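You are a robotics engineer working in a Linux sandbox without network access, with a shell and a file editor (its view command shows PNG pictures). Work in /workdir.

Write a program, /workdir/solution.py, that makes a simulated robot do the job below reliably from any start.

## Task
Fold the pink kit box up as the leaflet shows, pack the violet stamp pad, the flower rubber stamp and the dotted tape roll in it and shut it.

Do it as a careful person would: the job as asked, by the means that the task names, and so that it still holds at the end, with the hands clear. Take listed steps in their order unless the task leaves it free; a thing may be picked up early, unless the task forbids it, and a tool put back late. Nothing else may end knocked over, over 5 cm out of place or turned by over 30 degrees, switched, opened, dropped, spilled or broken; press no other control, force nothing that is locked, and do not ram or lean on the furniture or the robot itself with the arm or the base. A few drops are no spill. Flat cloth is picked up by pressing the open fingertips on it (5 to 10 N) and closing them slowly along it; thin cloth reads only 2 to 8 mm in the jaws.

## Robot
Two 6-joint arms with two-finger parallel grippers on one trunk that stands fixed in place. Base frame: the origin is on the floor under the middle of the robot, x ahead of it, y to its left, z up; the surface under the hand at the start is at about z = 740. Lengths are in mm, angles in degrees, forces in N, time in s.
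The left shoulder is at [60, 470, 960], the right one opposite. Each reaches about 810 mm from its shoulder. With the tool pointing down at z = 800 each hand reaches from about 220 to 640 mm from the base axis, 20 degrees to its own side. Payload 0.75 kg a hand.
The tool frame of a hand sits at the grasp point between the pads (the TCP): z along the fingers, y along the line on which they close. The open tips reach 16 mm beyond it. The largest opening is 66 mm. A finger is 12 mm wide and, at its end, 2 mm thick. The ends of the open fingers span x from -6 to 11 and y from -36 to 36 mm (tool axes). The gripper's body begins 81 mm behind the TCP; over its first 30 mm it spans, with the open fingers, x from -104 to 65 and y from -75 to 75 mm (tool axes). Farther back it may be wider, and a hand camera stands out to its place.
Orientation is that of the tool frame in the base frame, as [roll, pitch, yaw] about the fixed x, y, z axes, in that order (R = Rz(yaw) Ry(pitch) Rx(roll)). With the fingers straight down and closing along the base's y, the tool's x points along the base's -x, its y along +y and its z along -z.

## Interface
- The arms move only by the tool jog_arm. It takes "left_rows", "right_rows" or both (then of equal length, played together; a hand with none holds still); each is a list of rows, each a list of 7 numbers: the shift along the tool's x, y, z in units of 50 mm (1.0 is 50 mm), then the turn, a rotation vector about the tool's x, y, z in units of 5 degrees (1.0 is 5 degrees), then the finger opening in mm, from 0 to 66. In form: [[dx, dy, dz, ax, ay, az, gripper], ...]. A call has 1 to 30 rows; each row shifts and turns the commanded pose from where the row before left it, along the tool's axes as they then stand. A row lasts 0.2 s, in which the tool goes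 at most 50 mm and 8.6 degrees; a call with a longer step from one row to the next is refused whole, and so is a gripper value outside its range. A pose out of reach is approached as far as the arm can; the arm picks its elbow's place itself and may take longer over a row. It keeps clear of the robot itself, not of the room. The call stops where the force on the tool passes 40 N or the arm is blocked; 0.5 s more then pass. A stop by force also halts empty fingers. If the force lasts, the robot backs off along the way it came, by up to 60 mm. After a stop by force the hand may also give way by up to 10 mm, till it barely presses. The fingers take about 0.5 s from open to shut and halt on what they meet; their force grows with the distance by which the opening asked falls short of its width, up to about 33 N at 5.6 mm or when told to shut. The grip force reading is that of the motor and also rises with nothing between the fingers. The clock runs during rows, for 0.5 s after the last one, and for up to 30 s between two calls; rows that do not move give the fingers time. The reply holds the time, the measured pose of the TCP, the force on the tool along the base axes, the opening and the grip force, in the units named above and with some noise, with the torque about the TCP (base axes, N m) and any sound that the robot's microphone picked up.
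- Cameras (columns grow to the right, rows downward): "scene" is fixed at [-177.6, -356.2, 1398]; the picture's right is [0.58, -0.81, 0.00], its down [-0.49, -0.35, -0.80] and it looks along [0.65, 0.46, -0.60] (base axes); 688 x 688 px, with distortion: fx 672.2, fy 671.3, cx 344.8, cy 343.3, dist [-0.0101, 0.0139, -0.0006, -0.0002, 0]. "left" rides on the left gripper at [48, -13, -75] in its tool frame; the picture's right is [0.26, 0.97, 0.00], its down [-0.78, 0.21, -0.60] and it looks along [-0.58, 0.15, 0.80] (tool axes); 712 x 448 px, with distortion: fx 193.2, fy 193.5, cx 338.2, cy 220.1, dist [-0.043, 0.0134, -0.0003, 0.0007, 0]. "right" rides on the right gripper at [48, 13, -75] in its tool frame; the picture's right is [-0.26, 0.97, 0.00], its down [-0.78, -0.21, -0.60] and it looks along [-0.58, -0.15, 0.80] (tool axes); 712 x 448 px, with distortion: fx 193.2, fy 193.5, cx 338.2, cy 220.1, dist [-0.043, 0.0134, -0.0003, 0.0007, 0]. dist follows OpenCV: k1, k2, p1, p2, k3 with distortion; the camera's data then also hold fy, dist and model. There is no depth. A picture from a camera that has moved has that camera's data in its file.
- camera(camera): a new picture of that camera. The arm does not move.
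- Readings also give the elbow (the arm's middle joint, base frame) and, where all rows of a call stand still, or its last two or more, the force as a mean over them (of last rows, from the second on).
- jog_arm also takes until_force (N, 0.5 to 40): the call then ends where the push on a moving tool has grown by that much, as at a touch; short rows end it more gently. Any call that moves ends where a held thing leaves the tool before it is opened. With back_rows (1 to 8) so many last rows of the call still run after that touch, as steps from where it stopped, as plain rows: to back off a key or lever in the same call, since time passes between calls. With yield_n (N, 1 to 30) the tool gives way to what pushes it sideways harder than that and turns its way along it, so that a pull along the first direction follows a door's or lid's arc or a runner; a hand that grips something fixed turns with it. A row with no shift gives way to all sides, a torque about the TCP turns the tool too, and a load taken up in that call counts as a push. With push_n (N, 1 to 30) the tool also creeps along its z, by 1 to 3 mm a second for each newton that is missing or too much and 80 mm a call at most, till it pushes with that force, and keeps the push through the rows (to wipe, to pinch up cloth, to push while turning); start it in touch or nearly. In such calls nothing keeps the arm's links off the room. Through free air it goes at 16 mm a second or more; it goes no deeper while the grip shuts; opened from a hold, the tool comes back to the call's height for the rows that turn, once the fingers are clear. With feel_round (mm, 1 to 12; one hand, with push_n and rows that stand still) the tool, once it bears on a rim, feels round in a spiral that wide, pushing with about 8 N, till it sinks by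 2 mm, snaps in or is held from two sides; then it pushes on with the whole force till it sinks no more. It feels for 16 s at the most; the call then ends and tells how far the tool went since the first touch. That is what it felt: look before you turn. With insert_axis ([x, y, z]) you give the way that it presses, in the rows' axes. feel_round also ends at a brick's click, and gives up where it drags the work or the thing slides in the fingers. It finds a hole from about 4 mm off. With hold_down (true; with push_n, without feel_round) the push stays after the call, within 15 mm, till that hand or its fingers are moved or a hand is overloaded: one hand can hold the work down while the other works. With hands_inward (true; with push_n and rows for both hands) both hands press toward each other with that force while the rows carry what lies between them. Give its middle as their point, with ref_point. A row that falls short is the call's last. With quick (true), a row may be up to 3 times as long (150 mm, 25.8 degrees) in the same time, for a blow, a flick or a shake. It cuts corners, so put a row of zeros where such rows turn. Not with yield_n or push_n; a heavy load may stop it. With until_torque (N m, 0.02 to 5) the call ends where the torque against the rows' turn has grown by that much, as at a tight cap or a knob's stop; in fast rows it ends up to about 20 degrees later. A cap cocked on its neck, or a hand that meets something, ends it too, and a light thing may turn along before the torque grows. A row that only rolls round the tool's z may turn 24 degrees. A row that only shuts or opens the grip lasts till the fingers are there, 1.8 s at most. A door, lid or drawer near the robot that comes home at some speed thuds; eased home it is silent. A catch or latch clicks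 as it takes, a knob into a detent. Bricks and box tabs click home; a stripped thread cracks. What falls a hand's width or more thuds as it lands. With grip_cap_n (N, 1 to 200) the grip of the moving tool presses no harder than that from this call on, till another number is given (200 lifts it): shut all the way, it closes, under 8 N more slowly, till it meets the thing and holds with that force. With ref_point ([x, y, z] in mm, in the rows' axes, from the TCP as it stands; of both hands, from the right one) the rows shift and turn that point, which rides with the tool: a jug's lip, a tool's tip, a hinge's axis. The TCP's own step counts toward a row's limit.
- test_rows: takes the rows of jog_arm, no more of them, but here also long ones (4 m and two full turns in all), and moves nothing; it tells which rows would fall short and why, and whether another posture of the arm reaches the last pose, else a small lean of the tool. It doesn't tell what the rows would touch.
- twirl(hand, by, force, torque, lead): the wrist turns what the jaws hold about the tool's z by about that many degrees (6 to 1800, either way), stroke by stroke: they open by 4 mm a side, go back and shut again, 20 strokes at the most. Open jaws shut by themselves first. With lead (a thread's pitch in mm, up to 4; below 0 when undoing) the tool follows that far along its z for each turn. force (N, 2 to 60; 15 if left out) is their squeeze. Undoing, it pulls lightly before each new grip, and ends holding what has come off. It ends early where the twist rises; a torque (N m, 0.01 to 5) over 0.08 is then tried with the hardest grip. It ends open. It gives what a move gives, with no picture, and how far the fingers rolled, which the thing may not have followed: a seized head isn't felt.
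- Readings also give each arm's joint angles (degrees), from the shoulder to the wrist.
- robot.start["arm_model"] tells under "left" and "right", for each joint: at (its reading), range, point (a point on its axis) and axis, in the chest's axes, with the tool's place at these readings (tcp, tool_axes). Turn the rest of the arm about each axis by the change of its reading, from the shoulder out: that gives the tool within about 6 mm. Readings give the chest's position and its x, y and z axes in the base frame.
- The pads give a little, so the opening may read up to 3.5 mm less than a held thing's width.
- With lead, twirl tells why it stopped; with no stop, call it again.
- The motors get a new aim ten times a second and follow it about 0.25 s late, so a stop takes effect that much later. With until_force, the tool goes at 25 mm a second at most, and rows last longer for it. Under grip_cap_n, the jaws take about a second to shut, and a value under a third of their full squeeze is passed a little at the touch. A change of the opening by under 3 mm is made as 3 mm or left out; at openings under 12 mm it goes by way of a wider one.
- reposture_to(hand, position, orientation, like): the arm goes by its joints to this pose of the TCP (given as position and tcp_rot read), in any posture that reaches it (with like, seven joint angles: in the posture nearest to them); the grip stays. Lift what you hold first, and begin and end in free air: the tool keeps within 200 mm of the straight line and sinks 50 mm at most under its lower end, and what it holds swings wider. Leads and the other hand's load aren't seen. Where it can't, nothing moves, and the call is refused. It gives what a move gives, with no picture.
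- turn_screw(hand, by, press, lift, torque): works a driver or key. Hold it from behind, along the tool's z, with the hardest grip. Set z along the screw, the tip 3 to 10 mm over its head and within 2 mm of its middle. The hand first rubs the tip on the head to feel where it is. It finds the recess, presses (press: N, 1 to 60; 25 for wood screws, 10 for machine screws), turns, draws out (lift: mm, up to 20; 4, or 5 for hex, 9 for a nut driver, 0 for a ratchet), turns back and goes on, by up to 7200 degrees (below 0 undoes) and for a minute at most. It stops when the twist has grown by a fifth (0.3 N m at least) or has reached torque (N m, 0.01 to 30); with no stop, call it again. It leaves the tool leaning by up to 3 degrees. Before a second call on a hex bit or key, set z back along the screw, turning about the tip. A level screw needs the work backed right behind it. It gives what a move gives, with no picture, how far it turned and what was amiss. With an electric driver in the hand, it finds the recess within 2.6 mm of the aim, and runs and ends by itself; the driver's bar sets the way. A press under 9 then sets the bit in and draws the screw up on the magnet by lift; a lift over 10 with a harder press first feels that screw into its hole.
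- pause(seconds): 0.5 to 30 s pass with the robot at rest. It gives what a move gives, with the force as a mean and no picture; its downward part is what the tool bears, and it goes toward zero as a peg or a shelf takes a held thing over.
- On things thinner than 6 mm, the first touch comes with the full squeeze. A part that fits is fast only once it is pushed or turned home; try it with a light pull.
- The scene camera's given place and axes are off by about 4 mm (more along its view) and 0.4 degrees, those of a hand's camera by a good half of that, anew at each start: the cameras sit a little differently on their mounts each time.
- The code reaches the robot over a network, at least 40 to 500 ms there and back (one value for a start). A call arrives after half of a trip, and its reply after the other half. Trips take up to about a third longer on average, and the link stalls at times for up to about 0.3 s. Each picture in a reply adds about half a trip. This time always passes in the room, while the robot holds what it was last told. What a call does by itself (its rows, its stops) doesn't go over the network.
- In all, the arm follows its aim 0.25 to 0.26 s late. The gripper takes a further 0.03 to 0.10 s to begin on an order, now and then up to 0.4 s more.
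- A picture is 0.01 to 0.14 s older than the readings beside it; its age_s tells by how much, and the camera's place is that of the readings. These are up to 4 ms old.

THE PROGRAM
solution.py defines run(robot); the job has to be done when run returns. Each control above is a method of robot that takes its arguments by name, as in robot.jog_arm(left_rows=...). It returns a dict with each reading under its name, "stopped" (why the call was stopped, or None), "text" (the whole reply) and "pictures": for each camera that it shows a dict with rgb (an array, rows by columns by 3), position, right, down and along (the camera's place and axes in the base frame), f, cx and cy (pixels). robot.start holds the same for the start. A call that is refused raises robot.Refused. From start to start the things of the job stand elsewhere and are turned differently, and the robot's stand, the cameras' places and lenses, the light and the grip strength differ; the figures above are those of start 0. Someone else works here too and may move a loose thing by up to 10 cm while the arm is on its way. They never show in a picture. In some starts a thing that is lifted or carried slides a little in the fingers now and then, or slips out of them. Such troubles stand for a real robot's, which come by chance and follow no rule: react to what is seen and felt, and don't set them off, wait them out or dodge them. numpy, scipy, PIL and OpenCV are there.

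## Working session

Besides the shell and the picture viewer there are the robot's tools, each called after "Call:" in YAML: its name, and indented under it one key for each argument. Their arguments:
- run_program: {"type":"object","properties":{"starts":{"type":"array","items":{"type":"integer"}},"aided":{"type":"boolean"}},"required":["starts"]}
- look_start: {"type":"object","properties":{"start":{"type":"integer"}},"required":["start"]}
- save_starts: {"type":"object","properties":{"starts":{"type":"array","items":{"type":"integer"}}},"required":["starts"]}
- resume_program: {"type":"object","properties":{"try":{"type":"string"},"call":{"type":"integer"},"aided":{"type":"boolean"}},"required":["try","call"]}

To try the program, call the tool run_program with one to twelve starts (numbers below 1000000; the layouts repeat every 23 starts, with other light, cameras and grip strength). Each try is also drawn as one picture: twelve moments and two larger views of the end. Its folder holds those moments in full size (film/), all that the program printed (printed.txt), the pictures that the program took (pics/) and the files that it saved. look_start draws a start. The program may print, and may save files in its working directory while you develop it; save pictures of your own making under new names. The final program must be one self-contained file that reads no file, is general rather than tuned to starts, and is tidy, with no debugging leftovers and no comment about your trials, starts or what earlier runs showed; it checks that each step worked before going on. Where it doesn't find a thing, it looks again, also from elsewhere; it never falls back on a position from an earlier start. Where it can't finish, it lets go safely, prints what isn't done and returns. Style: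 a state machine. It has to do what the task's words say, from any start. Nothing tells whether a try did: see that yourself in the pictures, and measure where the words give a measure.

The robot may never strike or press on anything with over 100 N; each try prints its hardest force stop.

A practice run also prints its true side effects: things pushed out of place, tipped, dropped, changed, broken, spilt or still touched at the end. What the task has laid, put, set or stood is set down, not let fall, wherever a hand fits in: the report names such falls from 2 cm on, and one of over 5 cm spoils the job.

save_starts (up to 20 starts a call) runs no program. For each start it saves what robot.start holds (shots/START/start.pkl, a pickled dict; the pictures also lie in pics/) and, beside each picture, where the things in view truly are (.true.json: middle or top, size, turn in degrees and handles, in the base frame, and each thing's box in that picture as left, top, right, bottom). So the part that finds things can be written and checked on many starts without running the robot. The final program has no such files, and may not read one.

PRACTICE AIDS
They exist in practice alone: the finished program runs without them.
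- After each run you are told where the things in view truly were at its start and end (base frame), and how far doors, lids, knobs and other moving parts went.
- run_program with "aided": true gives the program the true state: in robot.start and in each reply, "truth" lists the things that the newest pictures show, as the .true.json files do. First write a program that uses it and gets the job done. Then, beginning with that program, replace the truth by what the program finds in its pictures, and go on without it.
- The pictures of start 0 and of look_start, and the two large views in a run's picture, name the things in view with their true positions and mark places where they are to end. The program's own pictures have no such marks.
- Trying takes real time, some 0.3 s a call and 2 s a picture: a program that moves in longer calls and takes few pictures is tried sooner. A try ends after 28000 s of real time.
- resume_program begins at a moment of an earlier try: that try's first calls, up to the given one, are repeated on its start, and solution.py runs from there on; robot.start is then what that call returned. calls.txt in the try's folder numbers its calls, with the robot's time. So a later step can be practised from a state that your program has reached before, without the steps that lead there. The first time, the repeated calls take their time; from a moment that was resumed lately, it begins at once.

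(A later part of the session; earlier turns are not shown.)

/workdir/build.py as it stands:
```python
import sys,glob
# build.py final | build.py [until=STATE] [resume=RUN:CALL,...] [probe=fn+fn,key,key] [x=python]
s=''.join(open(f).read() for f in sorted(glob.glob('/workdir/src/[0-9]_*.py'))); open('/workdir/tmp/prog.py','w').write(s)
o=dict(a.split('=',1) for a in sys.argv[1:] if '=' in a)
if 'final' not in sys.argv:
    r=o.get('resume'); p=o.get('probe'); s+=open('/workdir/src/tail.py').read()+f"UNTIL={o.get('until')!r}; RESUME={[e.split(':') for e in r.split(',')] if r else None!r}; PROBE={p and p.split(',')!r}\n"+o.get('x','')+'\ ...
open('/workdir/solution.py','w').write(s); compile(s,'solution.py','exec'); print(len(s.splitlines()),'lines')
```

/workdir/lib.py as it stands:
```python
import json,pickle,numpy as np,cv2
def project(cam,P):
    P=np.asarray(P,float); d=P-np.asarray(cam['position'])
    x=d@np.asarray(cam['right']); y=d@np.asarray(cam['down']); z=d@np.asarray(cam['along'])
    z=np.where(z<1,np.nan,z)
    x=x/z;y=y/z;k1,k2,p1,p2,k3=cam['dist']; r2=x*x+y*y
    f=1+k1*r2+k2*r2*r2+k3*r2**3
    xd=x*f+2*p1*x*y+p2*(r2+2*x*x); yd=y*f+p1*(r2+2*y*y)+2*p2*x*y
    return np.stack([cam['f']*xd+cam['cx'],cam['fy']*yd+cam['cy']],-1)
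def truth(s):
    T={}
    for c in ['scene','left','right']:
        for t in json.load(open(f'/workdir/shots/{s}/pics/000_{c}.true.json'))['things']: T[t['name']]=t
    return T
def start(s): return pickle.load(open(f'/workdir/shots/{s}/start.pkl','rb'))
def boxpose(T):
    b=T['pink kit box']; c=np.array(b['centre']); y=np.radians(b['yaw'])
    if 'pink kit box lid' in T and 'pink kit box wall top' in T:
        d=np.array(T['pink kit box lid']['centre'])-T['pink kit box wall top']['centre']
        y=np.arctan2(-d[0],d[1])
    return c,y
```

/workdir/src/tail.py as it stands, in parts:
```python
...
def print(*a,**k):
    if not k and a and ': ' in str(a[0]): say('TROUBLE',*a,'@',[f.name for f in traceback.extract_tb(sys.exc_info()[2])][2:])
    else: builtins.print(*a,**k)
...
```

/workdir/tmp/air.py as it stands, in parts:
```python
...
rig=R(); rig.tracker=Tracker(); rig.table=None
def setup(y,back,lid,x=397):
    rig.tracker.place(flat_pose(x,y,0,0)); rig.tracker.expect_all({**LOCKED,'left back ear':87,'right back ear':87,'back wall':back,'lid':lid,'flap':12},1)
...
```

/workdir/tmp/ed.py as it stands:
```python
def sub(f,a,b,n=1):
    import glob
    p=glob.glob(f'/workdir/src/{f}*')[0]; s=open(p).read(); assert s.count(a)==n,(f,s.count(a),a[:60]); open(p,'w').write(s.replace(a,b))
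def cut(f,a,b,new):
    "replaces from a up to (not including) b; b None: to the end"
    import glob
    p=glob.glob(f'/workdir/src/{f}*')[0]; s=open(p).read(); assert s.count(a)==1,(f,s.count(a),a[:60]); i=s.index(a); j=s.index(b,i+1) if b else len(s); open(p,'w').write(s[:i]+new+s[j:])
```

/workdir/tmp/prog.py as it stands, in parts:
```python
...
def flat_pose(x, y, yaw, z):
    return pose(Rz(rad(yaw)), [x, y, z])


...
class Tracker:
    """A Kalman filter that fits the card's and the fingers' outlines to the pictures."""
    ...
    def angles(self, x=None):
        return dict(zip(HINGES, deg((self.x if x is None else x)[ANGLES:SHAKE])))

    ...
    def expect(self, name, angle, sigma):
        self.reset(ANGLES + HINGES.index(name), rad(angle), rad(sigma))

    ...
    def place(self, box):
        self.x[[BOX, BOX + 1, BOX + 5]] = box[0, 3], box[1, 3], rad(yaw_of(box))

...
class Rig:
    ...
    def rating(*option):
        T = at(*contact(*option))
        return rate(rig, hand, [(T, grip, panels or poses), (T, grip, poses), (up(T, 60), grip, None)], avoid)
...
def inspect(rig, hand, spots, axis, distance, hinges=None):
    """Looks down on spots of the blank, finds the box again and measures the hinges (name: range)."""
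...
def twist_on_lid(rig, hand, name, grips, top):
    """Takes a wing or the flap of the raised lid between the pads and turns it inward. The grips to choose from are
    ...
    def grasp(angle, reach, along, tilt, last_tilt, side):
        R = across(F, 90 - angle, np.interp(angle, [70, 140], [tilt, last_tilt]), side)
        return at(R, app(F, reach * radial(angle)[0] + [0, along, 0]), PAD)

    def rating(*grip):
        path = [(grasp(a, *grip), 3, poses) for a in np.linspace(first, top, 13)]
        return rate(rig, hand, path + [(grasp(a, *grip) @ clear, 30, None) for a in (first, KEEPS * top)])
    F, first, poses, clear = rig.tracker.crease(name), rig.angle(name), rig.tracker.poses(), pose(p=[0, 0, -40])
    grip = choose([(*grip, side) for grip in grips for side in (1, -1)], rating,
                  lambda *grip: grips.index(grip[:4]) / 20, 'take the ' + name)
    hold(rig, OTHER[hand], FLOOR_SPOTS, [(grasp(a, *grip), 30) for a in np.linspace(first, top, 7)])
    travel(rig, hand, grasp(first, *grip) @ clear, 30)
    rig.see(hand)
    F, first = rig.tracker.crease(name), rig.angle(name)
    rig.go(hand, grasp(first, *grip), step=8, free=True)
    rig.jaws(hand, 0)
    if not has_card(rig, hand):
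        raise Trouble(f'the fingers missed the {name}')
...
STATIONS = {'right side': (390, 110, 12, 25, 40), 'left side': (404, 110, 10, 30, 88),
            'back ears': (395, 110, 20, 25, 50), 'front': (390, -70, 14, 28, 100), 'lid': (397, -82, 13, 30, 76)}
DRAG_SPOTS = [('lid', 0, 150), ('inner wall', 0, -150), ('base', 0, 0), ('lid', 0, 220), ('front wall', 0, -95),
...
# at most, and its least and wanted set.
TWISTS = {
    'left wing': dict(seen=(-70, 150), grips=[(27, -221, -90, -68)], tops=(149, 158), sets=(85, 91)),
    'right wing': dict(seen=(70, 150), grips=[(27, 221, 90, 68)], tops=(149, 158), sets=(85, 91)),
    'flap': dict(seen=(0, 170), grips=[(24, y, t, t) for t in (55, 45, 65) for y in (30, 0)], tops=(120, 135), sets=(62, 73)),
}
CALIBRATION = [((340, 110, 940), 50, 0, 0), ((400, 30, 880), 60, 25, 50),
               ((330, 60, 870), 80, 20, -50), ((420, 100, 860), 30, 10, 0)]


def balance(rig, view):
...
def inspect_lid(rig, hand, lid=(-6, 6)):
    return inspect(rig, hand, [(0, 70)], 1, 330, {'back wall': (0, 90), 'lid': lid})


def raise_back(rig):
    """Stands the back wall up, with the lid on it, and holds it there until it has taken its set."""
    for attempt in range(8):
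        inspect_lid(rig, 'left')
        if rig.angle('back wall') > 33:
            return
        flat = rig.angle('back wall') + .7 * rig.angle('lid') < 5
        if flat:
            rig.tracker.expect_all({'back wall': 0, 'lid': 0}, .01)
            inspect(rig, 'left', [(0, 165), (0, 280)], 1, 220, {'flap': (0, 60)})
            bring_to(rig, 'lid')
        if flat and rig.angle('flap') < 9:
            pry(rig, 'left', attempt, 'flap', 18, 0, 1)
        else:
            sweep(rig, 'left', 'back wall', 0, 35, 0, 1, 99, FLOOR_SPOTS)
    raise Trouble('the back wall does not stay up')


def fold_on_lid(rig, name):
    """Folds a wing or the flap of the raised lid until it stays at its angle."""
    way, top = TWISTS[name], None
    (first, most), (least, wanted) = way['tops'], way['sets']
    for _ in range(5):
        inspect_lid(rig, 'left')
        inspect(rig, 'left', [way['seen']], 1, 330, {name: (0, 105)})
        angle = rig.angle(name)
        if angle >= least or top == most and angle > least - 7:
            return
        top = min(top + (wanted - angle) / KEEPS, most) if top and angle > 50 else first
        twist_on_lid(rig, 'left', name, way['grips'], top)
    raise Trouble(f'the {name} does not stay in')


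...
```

```bash
cd /workdir/tmp; cat > e.py <<'E'
from ed import *
cut('6_',"TWISTS = {","CALIBRATION",'''TWISTS = {
    'left wing': dict(seen=(-70, 150), grips=[(30, -220, -tilt, -60) for tilt in (90, 82, 98)],
                      tops=(150, 158), sets=(85, 91)),
    'right wing': dict(seen=(70, 150), grips=[(30, 220, tilt, 60) for tilt in (82, 90, 98)],
                       tops=(150, 158), sets=(85, 91)),
    'flap': dict(seen=(0, 170), grips=list(product([30], (-25, -10), (10, -5), (45, 50, 55))),
                 tops=(118, 128), sets=(62, 73)),
}
''')
sub('4_',"np.interp(angle, [70, 140], [tilt, last_tilt])","np.interp(angle / top, [.3, .9], [tilt, last_tilt])")
sub('4_',"grips.index(grip[:4]) / 20","grips.index(grip[:4]) / 50")
sub('5_',"'lid': (397, -82, 13, 30, 76)","'lid': (397, -76, 13, 24, 76)")
E
python3 e.py; cd ..; python3 build.py resume=067_start108:483  "x=STATE='raise the back wall'; PLAYP=[('twist_on_lid','back wall,lid,flap,wing')]; MAXC=1100"
```

```text
2158 lines
```

Call:
resume_program:
  try: "067_start108"
  call: 483
  aided: true

```text
start 108: the program ran to its end; ended at 1563 s after 169 calls; force stops 0; side effects: none; picture: runs/074_start108/film.png
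truly, at the start (base frame, mm): pink kit box middle [395.0, 46.0, 741.0], turned 10.0 degrees; violet stamp pad middle [396.0, -212.0, 748.0], turned 149.0 degrees; pink kit box inside top [394.0, 48.0, 743.0], turned 10.0 degrees; flower rubber stamp middle [362.0, -319.0, 749.0], turned 25.0 degrees; dotted tape roll middle [560.0, -146.0, 749.0], turned -110.0 degrees; pink kit box left side middle [280.0, 25.0, 741.0], turned to -0.0 degrees (shut 90.0, open 0.0); pink kit box back wall middle [377.0, 141.0, 741.0], turned to -0.0 degrees (shut 90.0, open 0.0); pink kit box left back ear middle [263.0, 119.0, 741.0], turned to 0.0 degrees (shut 90.0, open 0.0); pink kit box front wall middle [412.0, -49.0, 741.0], turned to -0.0 degrees (shut 90.0, open 0.0); pink kit box left front ear middle [298.0, -71.0, 741.0], turned to -0.0 degrees (shut 90.0, open 0.0); pink kit box wall top middle [417.0, -76.0, 741.0], turned to -0.0 degrees (shut 90.0, open 0.0); pink kit box right side middle [509.0, 67.0, 741.0], turned to 0.0 degrees (shut 90.0, open 0.0); pink kit box inner wall middle [422.0, -103.0, 741.0], turned to -0.0 degrees (shut 90.0, open 0.0); pink kit box right back ear middle [491.0, 161.0, 741.0], turned to 0.0 degrees (shut 90.0, open 0.0); pink kit box lid middle [361.0, 230.0, 741.0], turned to -0.0 degrees (shut 90.0, open 0.0); pink kit box left lid wing middle [257.0, 214.0, 741.0], turned to 0.0 degrees (shut 90.0, open 0.0)
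truly, at the end (base frame, mm): pink kit box middle [390.0, -85.0, 741.0], turned -4.0 degrees; violet stamp pad middle [520.0, -310.0, 748.0], turned 46.0 degrees; pink kit box inside top [390.0, -84.0, 743.0], turned -4.0 degrees; flower rubber stamp middle [585.0, -373.0, 749.0], turned -89.0 degrees; dotted tape roll middle [560.0, -146.0, 749.0], turned -110.0 degrees; red swatch pad middle [345.0, 530.0, 752.0], turned -90.0 degrees; pink kit box lid flap middle [404.0, 139.0, 873.0], turned to -7.5 degrees (shut 90.0, open 0.0); spine bar middle [401.0, 530.0, 751.0], turned -90.0 degrees; purple swatch pad middle [469.0, 530.0, 752.0], turned -90.0 degrees; slatted paper rest middle [460.0, 530.0, 744.0], turned -90.0 degrees; pink kit box wall top middle [385.0, -154.0, 791.0], turned to 80.3 degrees (shut 90.0, open 0.0); pink kit box front wall middle [385.0, -157.0, 766.0], turned to 89.5 degrees (shut 90.0, open 0.0); pink kit box inner wall middle [386.0, -150.0, 768.0], turned to 98.7 degrees (shut 90.0, open 0.0); pink kit box left lid wing middle [312.0, 68.0, 834.0], turned to 88.7 degrees (shut 90.0, open 0.0); pink kit box lid middle [400.0, 72.0, 819.0], turned to -1.9 degrees (shut 90.0, open 0.0); orange swatch pad middle [547.0, 530.0, 752.0], turned -90.0 degrees
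truly, parts that move: pink kit box left side turns from 90 (shut) to 0 (open) degrees: -0 at the start, -0 to 90 on the way, 89.9 at the end; pink kit box back wall turns from 90 (shut) to 0 (open) degrees: -0 at the start, -0 to 87.8 on the way, 42.9 at the end; pink kit box left back ear turns from 90 (shut) to 0 (open) degrees: 0 at the start, 0 to 89.5 on the way, 88 at the end; pink kit box front wall turns from 90 (shut) to 0 (open) degrees: -0 at the start, -0 to 89.5 on the way, 89.5 at the end; pink kit box left front ear turns from 90 (shut) to 0 (open) degrees: -0 at the start, -0 to 89.6 on the way, 89.6 at the end; pink kit box wall top turns from 90 (shut) to 0 (open) degrees: -0 at the start, -0 to 80.3 on the way, 80.3 at the end; pink kit box right side turns from 90 (shut) to 0 (open) degrees: 0 at the start, 0 to 88.7 on the way, 88.7 at the end; pink kit box inner wall turns from 90 (shut) to 0 (open) degrees: -0 at the start, -0 to 98.7 on the way, 98.7 at the end
Not done: fold the right wing, fold the flap, pack the items, shut the lid
```

```bash
cd /workdir; cut -c1-130 runs/074_start108/dev.txt | sed -n '8,$p' | sed 's/twist_on_lid//'
```

```text
532  pry
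535  insp [394, -73, -1]  bw 0/-0.0 l -0/0.0
539  insp [394, -73, -1]  f 17/15.1
566  sweep 99
568  insp [393, -77, -1]  bw 43/43.0 l -0/0.4
568 == fold the left wing 1357
570  insp [393, -77, -1]  bw 43/43.0 l 0/0.4
572  insp [393, -77, -1]  lw -2/0.1
572  tight take the left wing [30, -220, -90, -60, 1] 0.11
584  Q  bw=43 f=19 lw=0 l=0 [389, -85] l:F[-4, 6, 4]m[1, 0, 0]
586  Q  bw=43 f=19 lw=-0 l=0 [389, -85] l:F[7, -5, 0]m[1, 0, 0]
588  Q  bw=43 f=19 lw=24 [389, -85] l:F[-1, 4, -5]m[1, 1, -1]
590  Q  bw=43 f=19 lw=49 l=2 [389, -85] l:F[2, 0, -4]m[0, -1, 0]
592  Q  bw=42 f=19 lw=75 l=5 [388, -85] l:F[-3, 4, 1]m[0, -3, 1]
594  Q  bw=40 f=14 lw=102 l=8 rw=0 [388, -85] l:F[-5, 4, 1]m[0, -4, 2]
596  Q  bw=40 f=7 lw=128 l=6 rw=0 [388, -85] l:F[-9, 8, 3]m[-1, -1, 1]
598  Q  bw=42 f=-29 lw=148 l=2 rw=0 [388, -85] l:F[-9, 11, 6]m[-1, 2, 0]
601  Q  bw=46 f=-8 lw=89 l=-6 rw=0 [389, -86] l:F[8, -3, 0]m[6, 7, -3]
603  Q  bw=43 f=-8 lw=89 l=-2 [389, -86] l:F[5, -7, -3]m[-1, 1, -2]
605  Q  bw=43 f=-8 lw=89 l=-2 rw=0 [389, -86] l:F[5, -6, -4]m[-3, -1, -3]
609  Q  bw=43 f=-8 lw=89 l=-2 [390, -85] r:F[0, 0, -5]m[3, 2, 2]
611  Q  bw=43 f=-8 lw=89 l=-2 [390, -85] r:F[3, 4, -5]m[3, 1, 3]
615  insp [395, -77, -1]  bw 44/42.9 l -4/-1.9
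617  insp [395, -76, -1]  lw 91/88.7
617 == fold the right wing 1464
619  insp [395, -77, -1]  bw 44/42.9 l -4/-1.9
621  insp [393, -70, -1]  rw 8/0.1
621 TROUBLE fold the right wing: there is no way to take the right wing @ ['fold_on_lid', '', 'choose', 'choose']
622 == fold the right wing 1476
624  insp [396, -77, -1]  bw 43/42.9 l -5/-1.9
626  insp [395, -73, -2]  rw 8/0.1
626 TROUBLE fold the right wing: there is no way to take the right wing @ ['fold_on_lid', '', 'choose', 'choose']
627 == fold the right wing 1490
629  insp [395, -77, -1]  bw 42/42.9 l -4/-1.9
631  insp [393, -73, -2]  rw 8/0.1
631 TROUBLE fold the right wing: there is no way to take the right wing @ ['fold_on_lid', '', 'choose', 'choose']
632 == fold the right wing 1505
634  insp [396, -76, -1]  bw 42/42.9 l -4/-1.9
636  insp [394, -72, -2]  rw 9/0.1
636 TROUBLE fold the right wing: there is no way to take the right wing @ ['fold_on_lid', '', 'choose', 'choose']
637 == fold the right wing 1519
639  insp [395, -76, -1]  bw 42/42.9 l -4/-1.9
641  insp [394, -73, -2]  rw 10/0.1
641 TROUBLE fold the right wing: there is no way to take the right wing @ ['fold_on_lid', '', 'choose', 'choose']
642 == fold the right wing 1534
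644  insp [396, -76, -1]  bw 42/42.9 l -4/-1.9
646  insp [395, -73, -1]  rw 10/0.1
646 TROUBLE fold the right wing: there is no way to take the right wing @ ['fold_on_lid', '', 'choose', 'choose']
647 == fold the right wing 1548
649  insp [395, -77, -1]  bw 42/42.9 l -5/-1.9
651  insp [394, -74, -2]  rw 10/0.1
651 TROUBLE fold the right wing: there is no way to take the right wing @ ['fold_on_lid', '', 'choose', 'choose']
```

```bash
cd /workdir/tmp; cat > e.py <<'E'
from ed import *
cut('6_',"TWISTS = {","CALIBRATION",'''TWISTS = {
    'left wing': dict(seen=(-70, 150), grips=list(product([27], [-223], (-90, -98, -82), (-70, -78))),
                      tops=(150, 158), sets=(85, 91)),
    'right wing': dict(seen=(70, 150), grips=list(product([27], [223], (90, 98, 82), (70, 78))),
                       tops=(150, 158), sets=(85, 91)),
    'flap': dict(seen=(0, 170), grips=list(product([30], (-25, -10), (10, -5), (45, 50, 55))),
                 tops=(118, 128), sets=(62, 73)),
}
''')
E
python3 e.py; cd ..; python3 build.py >/dev/null; cd tmp; cat > air4.py <<'E'
import prog
from air import *
import sys
from multiprocessing import Pool
class Done(Exception): pass
def ch(options,rating,cost,purpose):
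    o=max(options,key=lambda o:rating(*o)-cost(*o)); raise Done(o,rating(*o))
prog.choose=ch
rig.angle=lambda n: rig.tracker.angles()[n]
def one(seed):
    r=np.random.default_rng(seed); x,y,yaw,back=r.uniform(384,420),r.uniform(-100,-52),r.uniform(-5,5),r.uniform(40,48)
    rig.tracker=Tracker(); setup(y,back,r.uniform(-4,3),x); rig.tracker.place(flat_pose(x,y,yaw,0)); rig.tracker.x[:6]=rad(r.normal(size=6)*[1,1,1,2,2,2]); s='%d %d %2d %d'%(x,y,yaw,back); ms=[]
    for n in TWISTS:
        try: prog.twist_on_lid(rig,'left',n,TWISTS[n]['grips'],TWISTS[n]['tops'][0])
        except Done as d: s+=' | %s %.1f'%(d.args[0][1:],d.args[1]); ms.append(d.args[1])
        rig.tracker.expect(n,88,1); rig.tracker.expect('flap',-3,1)
    return ms,s
res=Pool(4).map(one,range(60)); M=np.array([m for m,_ in res]); print(np.round(np.percentile(M,[0,5,25,50],axis=0),1))
for m,s in sorted(res,key=lambda e:min(e[0]))[:12]: print(s)
E
time python3 air4.py
```

```text
[[ 0.7  0.6 -0.6]
 [ 0.9  0.6 -0.3]
 [ 1.1  0.8 -0.3]
 [ 1.1  1.  -0.3]]
416 -96 -2 44 | (-223, -90, -78, 1) 1.0 | (223, 90, 70, 1) 1.0 | (-10, 10, 50, 1) -0.6
410 -99  4 45 | (-223, -98, -78, 1) 0.9 | (223, 90, 78, 1) 1.1 | (-10, 10, 50, 1) -0.6
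415 -58  3 42 | (-223, -98, -78, 1) 1.1 | (223, 98, 78, -1) 1.1 | (-10, 10, 45, 1) -0.3
412 -70  2 40 | (-223, -90, -78, 1) 1.1 | (223, 98, 78, -1) 0.6 | (-10, 10, 45, 1) -0.3
408 -69 -3 40 | (-223, -90, -78, 1) 1.1 | (223, 90, 70, 1) 0.8 | (-10, 10, 45, 1) -0.3
402 -74 -3 42 | (-223, -90, -78, 1) 1.1 | (223, 90, 70, 1) 1.0 | (-10, 10, 45, 1) -0.3
417 -85 -2 41 | (-223, -90, -78, 1) 1.1 | (223, 90, 70, 1) 1.0 | (-10, 10, 45, 1) -0.3
415 -86  1 46 | (-223, -90, -78, 1) 1.0 | (223, 90, 70, 1) 1.0 | (-10, 10, 45, 1) -0.3
395 -57 -2 41 | (-223, -90, -78, 1) 1.1 | (223, 90, 70, 1) 1.0 | (-10, 10, 45, 1) -0.3
401 -88  2 45 | (-223, -90, -78, 1) 0.9 | (223, 90, 78, 1) 1.1 | (-10, 10, 45, 1) -0.3
394 -77 -3 44 | (-223, -90, -78, 1) 1.1 | (223, 90, 70, 1) 0.8 | (-10, 10, 45, 1) -0.3
404 -74  2 46 | (-223, -98, -78, 1) 1.1 | (223, 90, 78, 1) 1.1 | (-10, 10, 45, 1) -0.3
real	0m9.583s
user	0m16.821s
sys	0m0.260s
```

```bash
cd /workdir/tmp; cat > e.py <<'E'
from ed import *
sub('6_',"""        inspect_lid(rig, 'left')
        inspect(rig, 'left', [way['seen']], 1, 330, {name: (0, 105)})
        angle = rig.angle(name)
""","""        inspect(rig, 'left', [way['seen']], 1, 330, {name: (-10, 105)})
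        angle = rig.angle(name)
""")
sub('6_',"""        twist_on_lid(rig, 'left', name""","""        inspect_lid(rig, 'left')
        twist_on_lid(rig, 'left', name""")
E
python3 e.py; cd ..; python3 build.py resume=067_start108:483  "x=STATE='raise the back wall'; PLAYP=[('twist_on_lid','back wall,lid,flap,wing')]; MAXC=1100"
```

```text
2158 lines
```

Call:
resume_program:
  try: "067_start108"
  call: 483
  aided: true

```text
start 108: the program ran to its end; ended at 1932 s after 320 calls; force stops 0; side effects: none; picture: runs/075_start108/film.png
truly, at the start (base frame, mm): pink kit box middle [395.0, 46.0, 741.0], turned 10.0 degrees; violet stamp pad middle [396.0, -212.0, 748.0], turned 149.0 degrees; pink kit box inside top [394.0, 48.0, 743.0], turned 10.0 degrees; flower rubber stamp middle [362.0, -319.0, 749.0], turned 25.0 degrees; dotted tape roll middle [560.0, -146.0, 749.0], turned -110.0 degrees; pink kit box left side middle [280.0, 25.0, 741.0], turned to -0.0 degrees (shut 90.0, open 0.0); pink kit box back wall middle [377.0, 141.0, 741.0], turned to -0.0 degrees (shut 90.0, open 0.0); pink kit box left back ear middle [263.0, 119.0, 741.0], turned to 0.0 degrees (shut 90.0, open 0.0); pink kit box front wall middle [412.0, -49.0, 741.0], turned to -0.0 degrees (shut 90.0, open 0.0); pink kit box left front ear middle [298.0, -71.0, 741.0], turned to -0.0 degrees (shut 90.0, open 0.0); pink kit box wall top middle [417.0, -76.0, 741.0], turned to -0.0 degrees (shut 90.0, open 0.0); pink kit box right side middle [509.0, 67.0, 741.0], turned to 0.0 degrees (shut 90.0, open 0.0); pink kit box inner wall middle [422.0, -103.0, 741.0], turned to -0.0 degrees (shut 90.0, open 0.0); pink kit box right back ear middle [491.0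, 161.0, 741.0], turned to 0.0 degrees (shut 90.0, open 0.0); pink kit box lid middle [361.0, 230.0, 741.0], turned to -0.0 degrees (shut 90.0, open 0.0); pink kit box left lid wing middle [257.0, 214.0, 741.0], turned to 0.0 degrees (shut 90.0, open 0.0)
truly, at the end (base frame, mm): pink kit box middle [389.0, -88.0, 741.0], turned -4.0 degrees; violet stamp pad middle [389.0, -86.0, 751.0], turned 85.0 degrees; pink kit box inside top [390.0, -86.0, 743.0], turned -4.0 degrees; red swatch pad middle [345.0, 530.0, 752.0], turned -90.0 degrees; spine bar middle [401.0, 530.0, 751.0], turned -90.0 degrees; purple swatch pad middle [469.0, 530.0, 752.0], turned -90.0 degrees; pink kit box wall top middle [384.0, -156.0, 791.0], turned to 80.4 degrees (shut 90.0, open 0.0); slatted paper rest middle [460.0, 530.0, 744.0], turned -90.0 degrees; pink kit box left front ear middle [322.0, -151.0, 766.0], turned to 89.6 degrees (shut 90.0, open 0.0); pink kit box front wall middle [384.0, -159.0, 766.0], turned to 89.5 degrees (shut 90.0, open 0.0); pink kit box inner wall middle [384.0, -152.0, 768.0], turned to 98.7 degrees (shut 90.0, open 0.0); pink kit box lid flap middle [385.0, -148.0, 764.0], turned to 84.5 degrees (shut 90.0, open 0.0); orange swatch pad middle [547.0, 530.0, 752.0], turned -90.0 degrees; pink kit box left side middle [298.0, -81.0, 766.0], turned to 89.8 degrees (shut 90.0, open 0.0); pink kit box left lid wing middle [302.0, -76.0, 769.0], turned to 87.9 degrees (shut 90.0, open 0.0); pink kit box lid middle [390.0, -81.0, 787.0], turned to 95.2 degrees (shut 90.0, open 0.0)
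truly, parts that move: pink kit box left side turns from 90 (shut) to 0 (open) degrees: -0 at the start, -0 to 90 on the way, 89.8 at the end; pink kit box back wall turns from 90 (shut) to 0 (open) degrees: -0 at the start, -0 to 90.5 on the way, 87.6 at the end; pink kit box left back ear turns from 90 (shut) to 0 (open) degrees: 0 at the start, 0 to 90 on the way, 89.4 at the end; pink kit box front wall turns from 90 (shut) to 0 (open) degrees: -0 at the start, -0 to 89.8 on the way, 89.5 at the end; pink kit box left front ear turns from 90 (shut) to 0 (open) degrees: -0 at the start, -0 to 89.6 on the way, 89.6 at the end; pink kit box wall top turns from 90 (shut) to 0 (open) degrees: -0 at the start, -0 to 80.4 on the way, 80.4 at the end; pink kit box right side turns from 90 (shut) to 0 (open) degrees: 0 at the start, 0 to 89.8 on the way, 89.8 at the end; pink kit box inner wall turns from 90 (shut) to 0 (open) degrees: -0 at the start, -0 to 98.7 on the way, 98.7 at the end
The box is folded, packed and shut.
```

```bash
cd /workdir; cut -c1-130 runs/075_start108/dev.txt | sed -n '12,$p' | sed 's/twist_on_lid//; s/ [lr]:F[^]]*]/ /' | head -90
```

```text
544  insp [391, -58, -3]  bw 42/42.9 l 1/0.4
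558  Q  bw=43 f=19 lw=0 l=0 [392, -63] m[2, 0, 0]
560  Q  bw=43 f=19 lw=-1 l=0 [392, -63] m[2, -1, 0]
562  Q  bw=43 f=19 lw=24 l=-0 [392, -63] m[1, 0, -2]
564  Q  bw=44 f=14 lw=49 l=0 [392, -63] m[0, -1, 0]
566  Q  bw=44 f=8 lw=75 l=1 [392, -62] m[-1, -3, 1]
568  Q  bw=43 f=2 lw=101 l=2 [392, -62] m[-2, -3, 1]
570  Q  bw=42 f=-9 lw=128 l=3 [392, -62] m[-2, -1, 0]
572  Q  bw=45 f=-18 lw=144 l=-5 [392, -63] m[-4, 2, -2]
575  Q  bw=47 f=-2 lw=88 l=-9 [392, -63] m[1, 5, -5]
577  Q  bw=43 f=-2 lw=87 l=-2 [392, -63] m[-2, 3, -3]
579  Q  bw=43 f=-2 lw=87 l=-2 [392, -63] m[-3, -2, -1]
583  Q  bw=43 lw=87 l=-2 rw=0 [392, -63] m[4, 2, 2]
585  Q  bw=43 lw=87 l=-2 rw=0 [392, -63] m[2, 0, 0]
589  insp [390, -57, -3]  lw 90/86.9
589 == fold the right wing 1416
591  insp [389, -53, -2]  rw 8/0.1
593  insp [392, -55, -3]  bw 41/43.1 l -1/-1.5
607  Q  bw=43 f=-2 l=-2 rw=0 [392, -63] m[1, 1, 0]
609  Q  bw=41 f=-2 l=-1 rw=7 [392, -63] m[-1, 0, -1]
611  Q  bw=40 f=-2 l=-0 rw=31 [392, -63] m[-1, 0, -1]
613  Q  bw=40 f=-6 l=2 rw=55 [392, -63] m[0, -3, 1]
615  Q  bw=39 f=-8 l=4 rw=80 [392, -63] m[-1, -4, 1]
617  Q  bw=38 f=-12 rw=105 [392, -63] m[0, -3, 0]
619  Q  bw=38 f=-17 l=2 rw=129 [392, -63] m[0, 0, -2]
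621  Q  bw=41 f=-20 l=-5 rw=142 [392, -63] m[2, 3, -3]
624  Q  bw=43 f=-3 l=-8 rw=87 [391, -64] m[-1, 4, -4]
626  Q  bw=41 f=-3 l=-2 rw=86 [391, -64] m[2, 2, -2]
628  Q  bw=41 f=-3 l=-2 rw=86 [391, -64] m[-3, -3, -2]
632  Q  bw=41 lw=87 l=-2 rw=86 [391, -64] m[3, -1, 1]
634  Q  bw=41 lw=87 l=-2 rw=86 [391, -64] m[2, 0, 0]
638  insp [388, -53, -3]  rw 86/85.5
638 == fold the flap 1527
640  insp [389, -52, -3]  f -2/-2.8
642  insp [391, -52, -3]  bw 41/41.1 l -2/-2.5
642  tight take the flap [30, -10, 10, 45, 1] -0.26
655  Q  bw=41 f=-3 l=-2 [391, -64] m[6, 0, 3]
657  Q  bw=41 f=-3 l=-2 [391, -64] m[6, 1, 3]
659  Q  bw=40 f=14 l=-0 [391, -64] m[5, 1, 4]
661  Q  bw=39 f=34 l=1 [390, -64] m[6, 2, 4]
663  Q  bw=38 f=56 l=1 [390, -65] m[7, 2, 4]
665  Q  bw=37 f=78 l=2 rw=86 [390, -65] m[8, 2, 3]
667  Q  bw=36 f=99 lw=87 l=2 rw=86 [390, -65] m[8, 1, 2]
669  Q  bw=36 f=116 lw=87 l=2 rw=86 [390, -65] m[7, -1, 0]
672  Q  bw=38 f=70 l=1 rw=86 [389, -65] m[4, -1, 4]
674  Q  bw=38 f=70 l=0 rw=86 [389, -65] m[3, -1, 3]
676  Q  bw=38 f=70 l=0 [389, -65] m[2, 0, 1]
680  Q  bw=38 l=0 rw=86 [389, -65] m[-1, 4, 2]
682  Q  bw=38 l=0 rw=86 [389, -65] m[-4, 2, -1]
686 fit left 0.64
686  insp [392, -52, -2]  f 64/69.7
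686 == pack the items 1628
690  insp [392, -61, -2] (389.0, -65.0, -3.0)
706  moved stamp pad None [392. -58.]
710  insp [392, -60, -3] (389.0, -65.0, -3.0)
729  moved rubber stamp None [338. -55.]
733  insp [392, -60, -3] (389.0, -65.0, -3.0)
749  moved tape roll None [444. -60.]
753  insp [392, -60, -3] (389.0, -65.0, -3.0)
753  item? tape roll 0.35 [446. -58.   0.] 18 ([441.0, -65.0, 752.0], -112.0, 0)
753 == shut the lid 1779
758  insp [391, -61, -2]  l 6/0.3 bw 33/37.9
793  insp [391, -84, -4]  l 94/95.2 bw 85/87.6
800 fit right 0.66
800 fit right 0.69
800  insp [392, -83, -4]  l 92/95.2
```

```bash
cd /workdir; cat mont.py; python3 - <<'E'
import cv2,numpy as np
ims=[cv2.imread(f'runs/075_start108/c{c:04d}.jpg') for c in (572,621,657,669)]
ims=[cv2.resize(i[180:560,220:688],None,fx=1.4,fy=1.4) for i in ims]
cv2.imwrite('tmp/v.png',np.vstack([np.hstack(ims[:2]),np.hstack(ims[2:])]))
E
```

```text
import sys,glob,cv2,numpy as np
# mont.py cols width files...
cols=int(sys.argv[1]); w=int(sys.argv[2]); ims=[]
for f in sys.argv[3:]:
    im=cv2.imread(f); h=int(w*448/712); k=min(w/im.shape[1],h/im.shape[0]); im=cv2.resize(im,None,fx=k,fy=k,interpolation=cv2.INTER_AREA if k<1 else cv2.INTER_CUBIC)
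    if f.endswith('png'): im=(255*(im/255.)**.75).astype(np.uint8)
    c=np.zeros((h,w,3),np.uint8); c[:im.shape[0],:im.shape[1]]=im[:h,:w]; cv2.putText(c,f.split('/')[-1][:-4],(3,h-5),0,.5,(0,255,255),1); ims.append(c)
while len(ims)%cols: ims.append(0*ims[0])
cv2.imwrite('/workdir/tmp/v.png',np.vstack([np.hstack(ims[i:i+cols]) for i in range(0,len(ims),cols)]))
```

View /workdir/tmp/v.png

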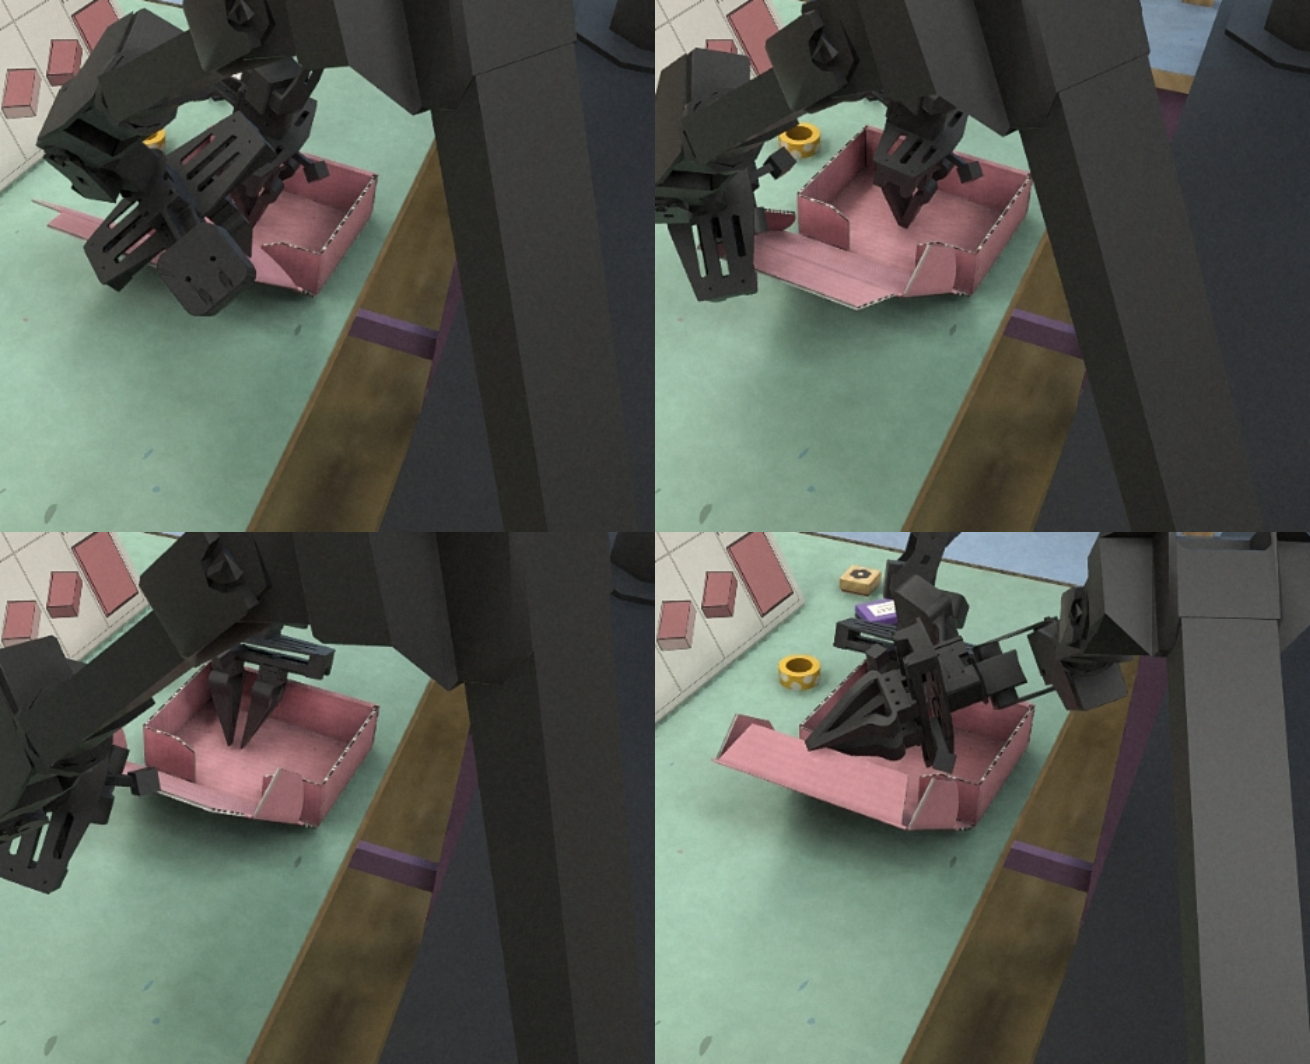

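```bash
cd /workdir; grep -H "TROUBLE" runs/*/dev.txt | grep -i "where it was\|not to be found\|look as it" | sed 's/ @ .*//; s/runs\///; s/\/dev.txt//' | cut -c1-130 | tail -40; sed -n '/^def test/,/^def /p' lib.py | head -5; ls runs | wc -l
```

```text
053_start3:503 TROUBLE fold the front: the box does not look as it should
055_start15:470 TROUBLE fold the front: the box is not where it was
060_start47:12 TROUBLE survey: the box is not to be found
060_start47:23 TROUBLE survey: the box is not to be found
060_start47:48 TROUBLE survey: the box is not to be found
060_start47:63 TROUBLE survey: the box is not to be found
060_start47:74 TROUBLE survey: the box is not to be found
060_start51:61 TROUBLE place the blank: the rubber stamp is not where it was
060_start61:483 TROUBLE fold the front: the box does not look as it should
060_start61:511 TROUBLE fold the front: the box is not where it was
060_start61:560 TROUBLE fold the front: the box is not where it was
060_start61:595 TROUBLE fold the front: the box is not where it was
064_start68:506 TROUBLE fold the front: the box is not where it was
064_start68:556 TROUBLE fold the front: the box is not where it was
065_start68:911 TROUBLE pack the items: the tape roll is not where it was
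065_start68:932 TROUBLE pack the items: the tape roll is not where it was
065_start68:961 TROUBLE pack the items: the tape roll is not where it was
146
```

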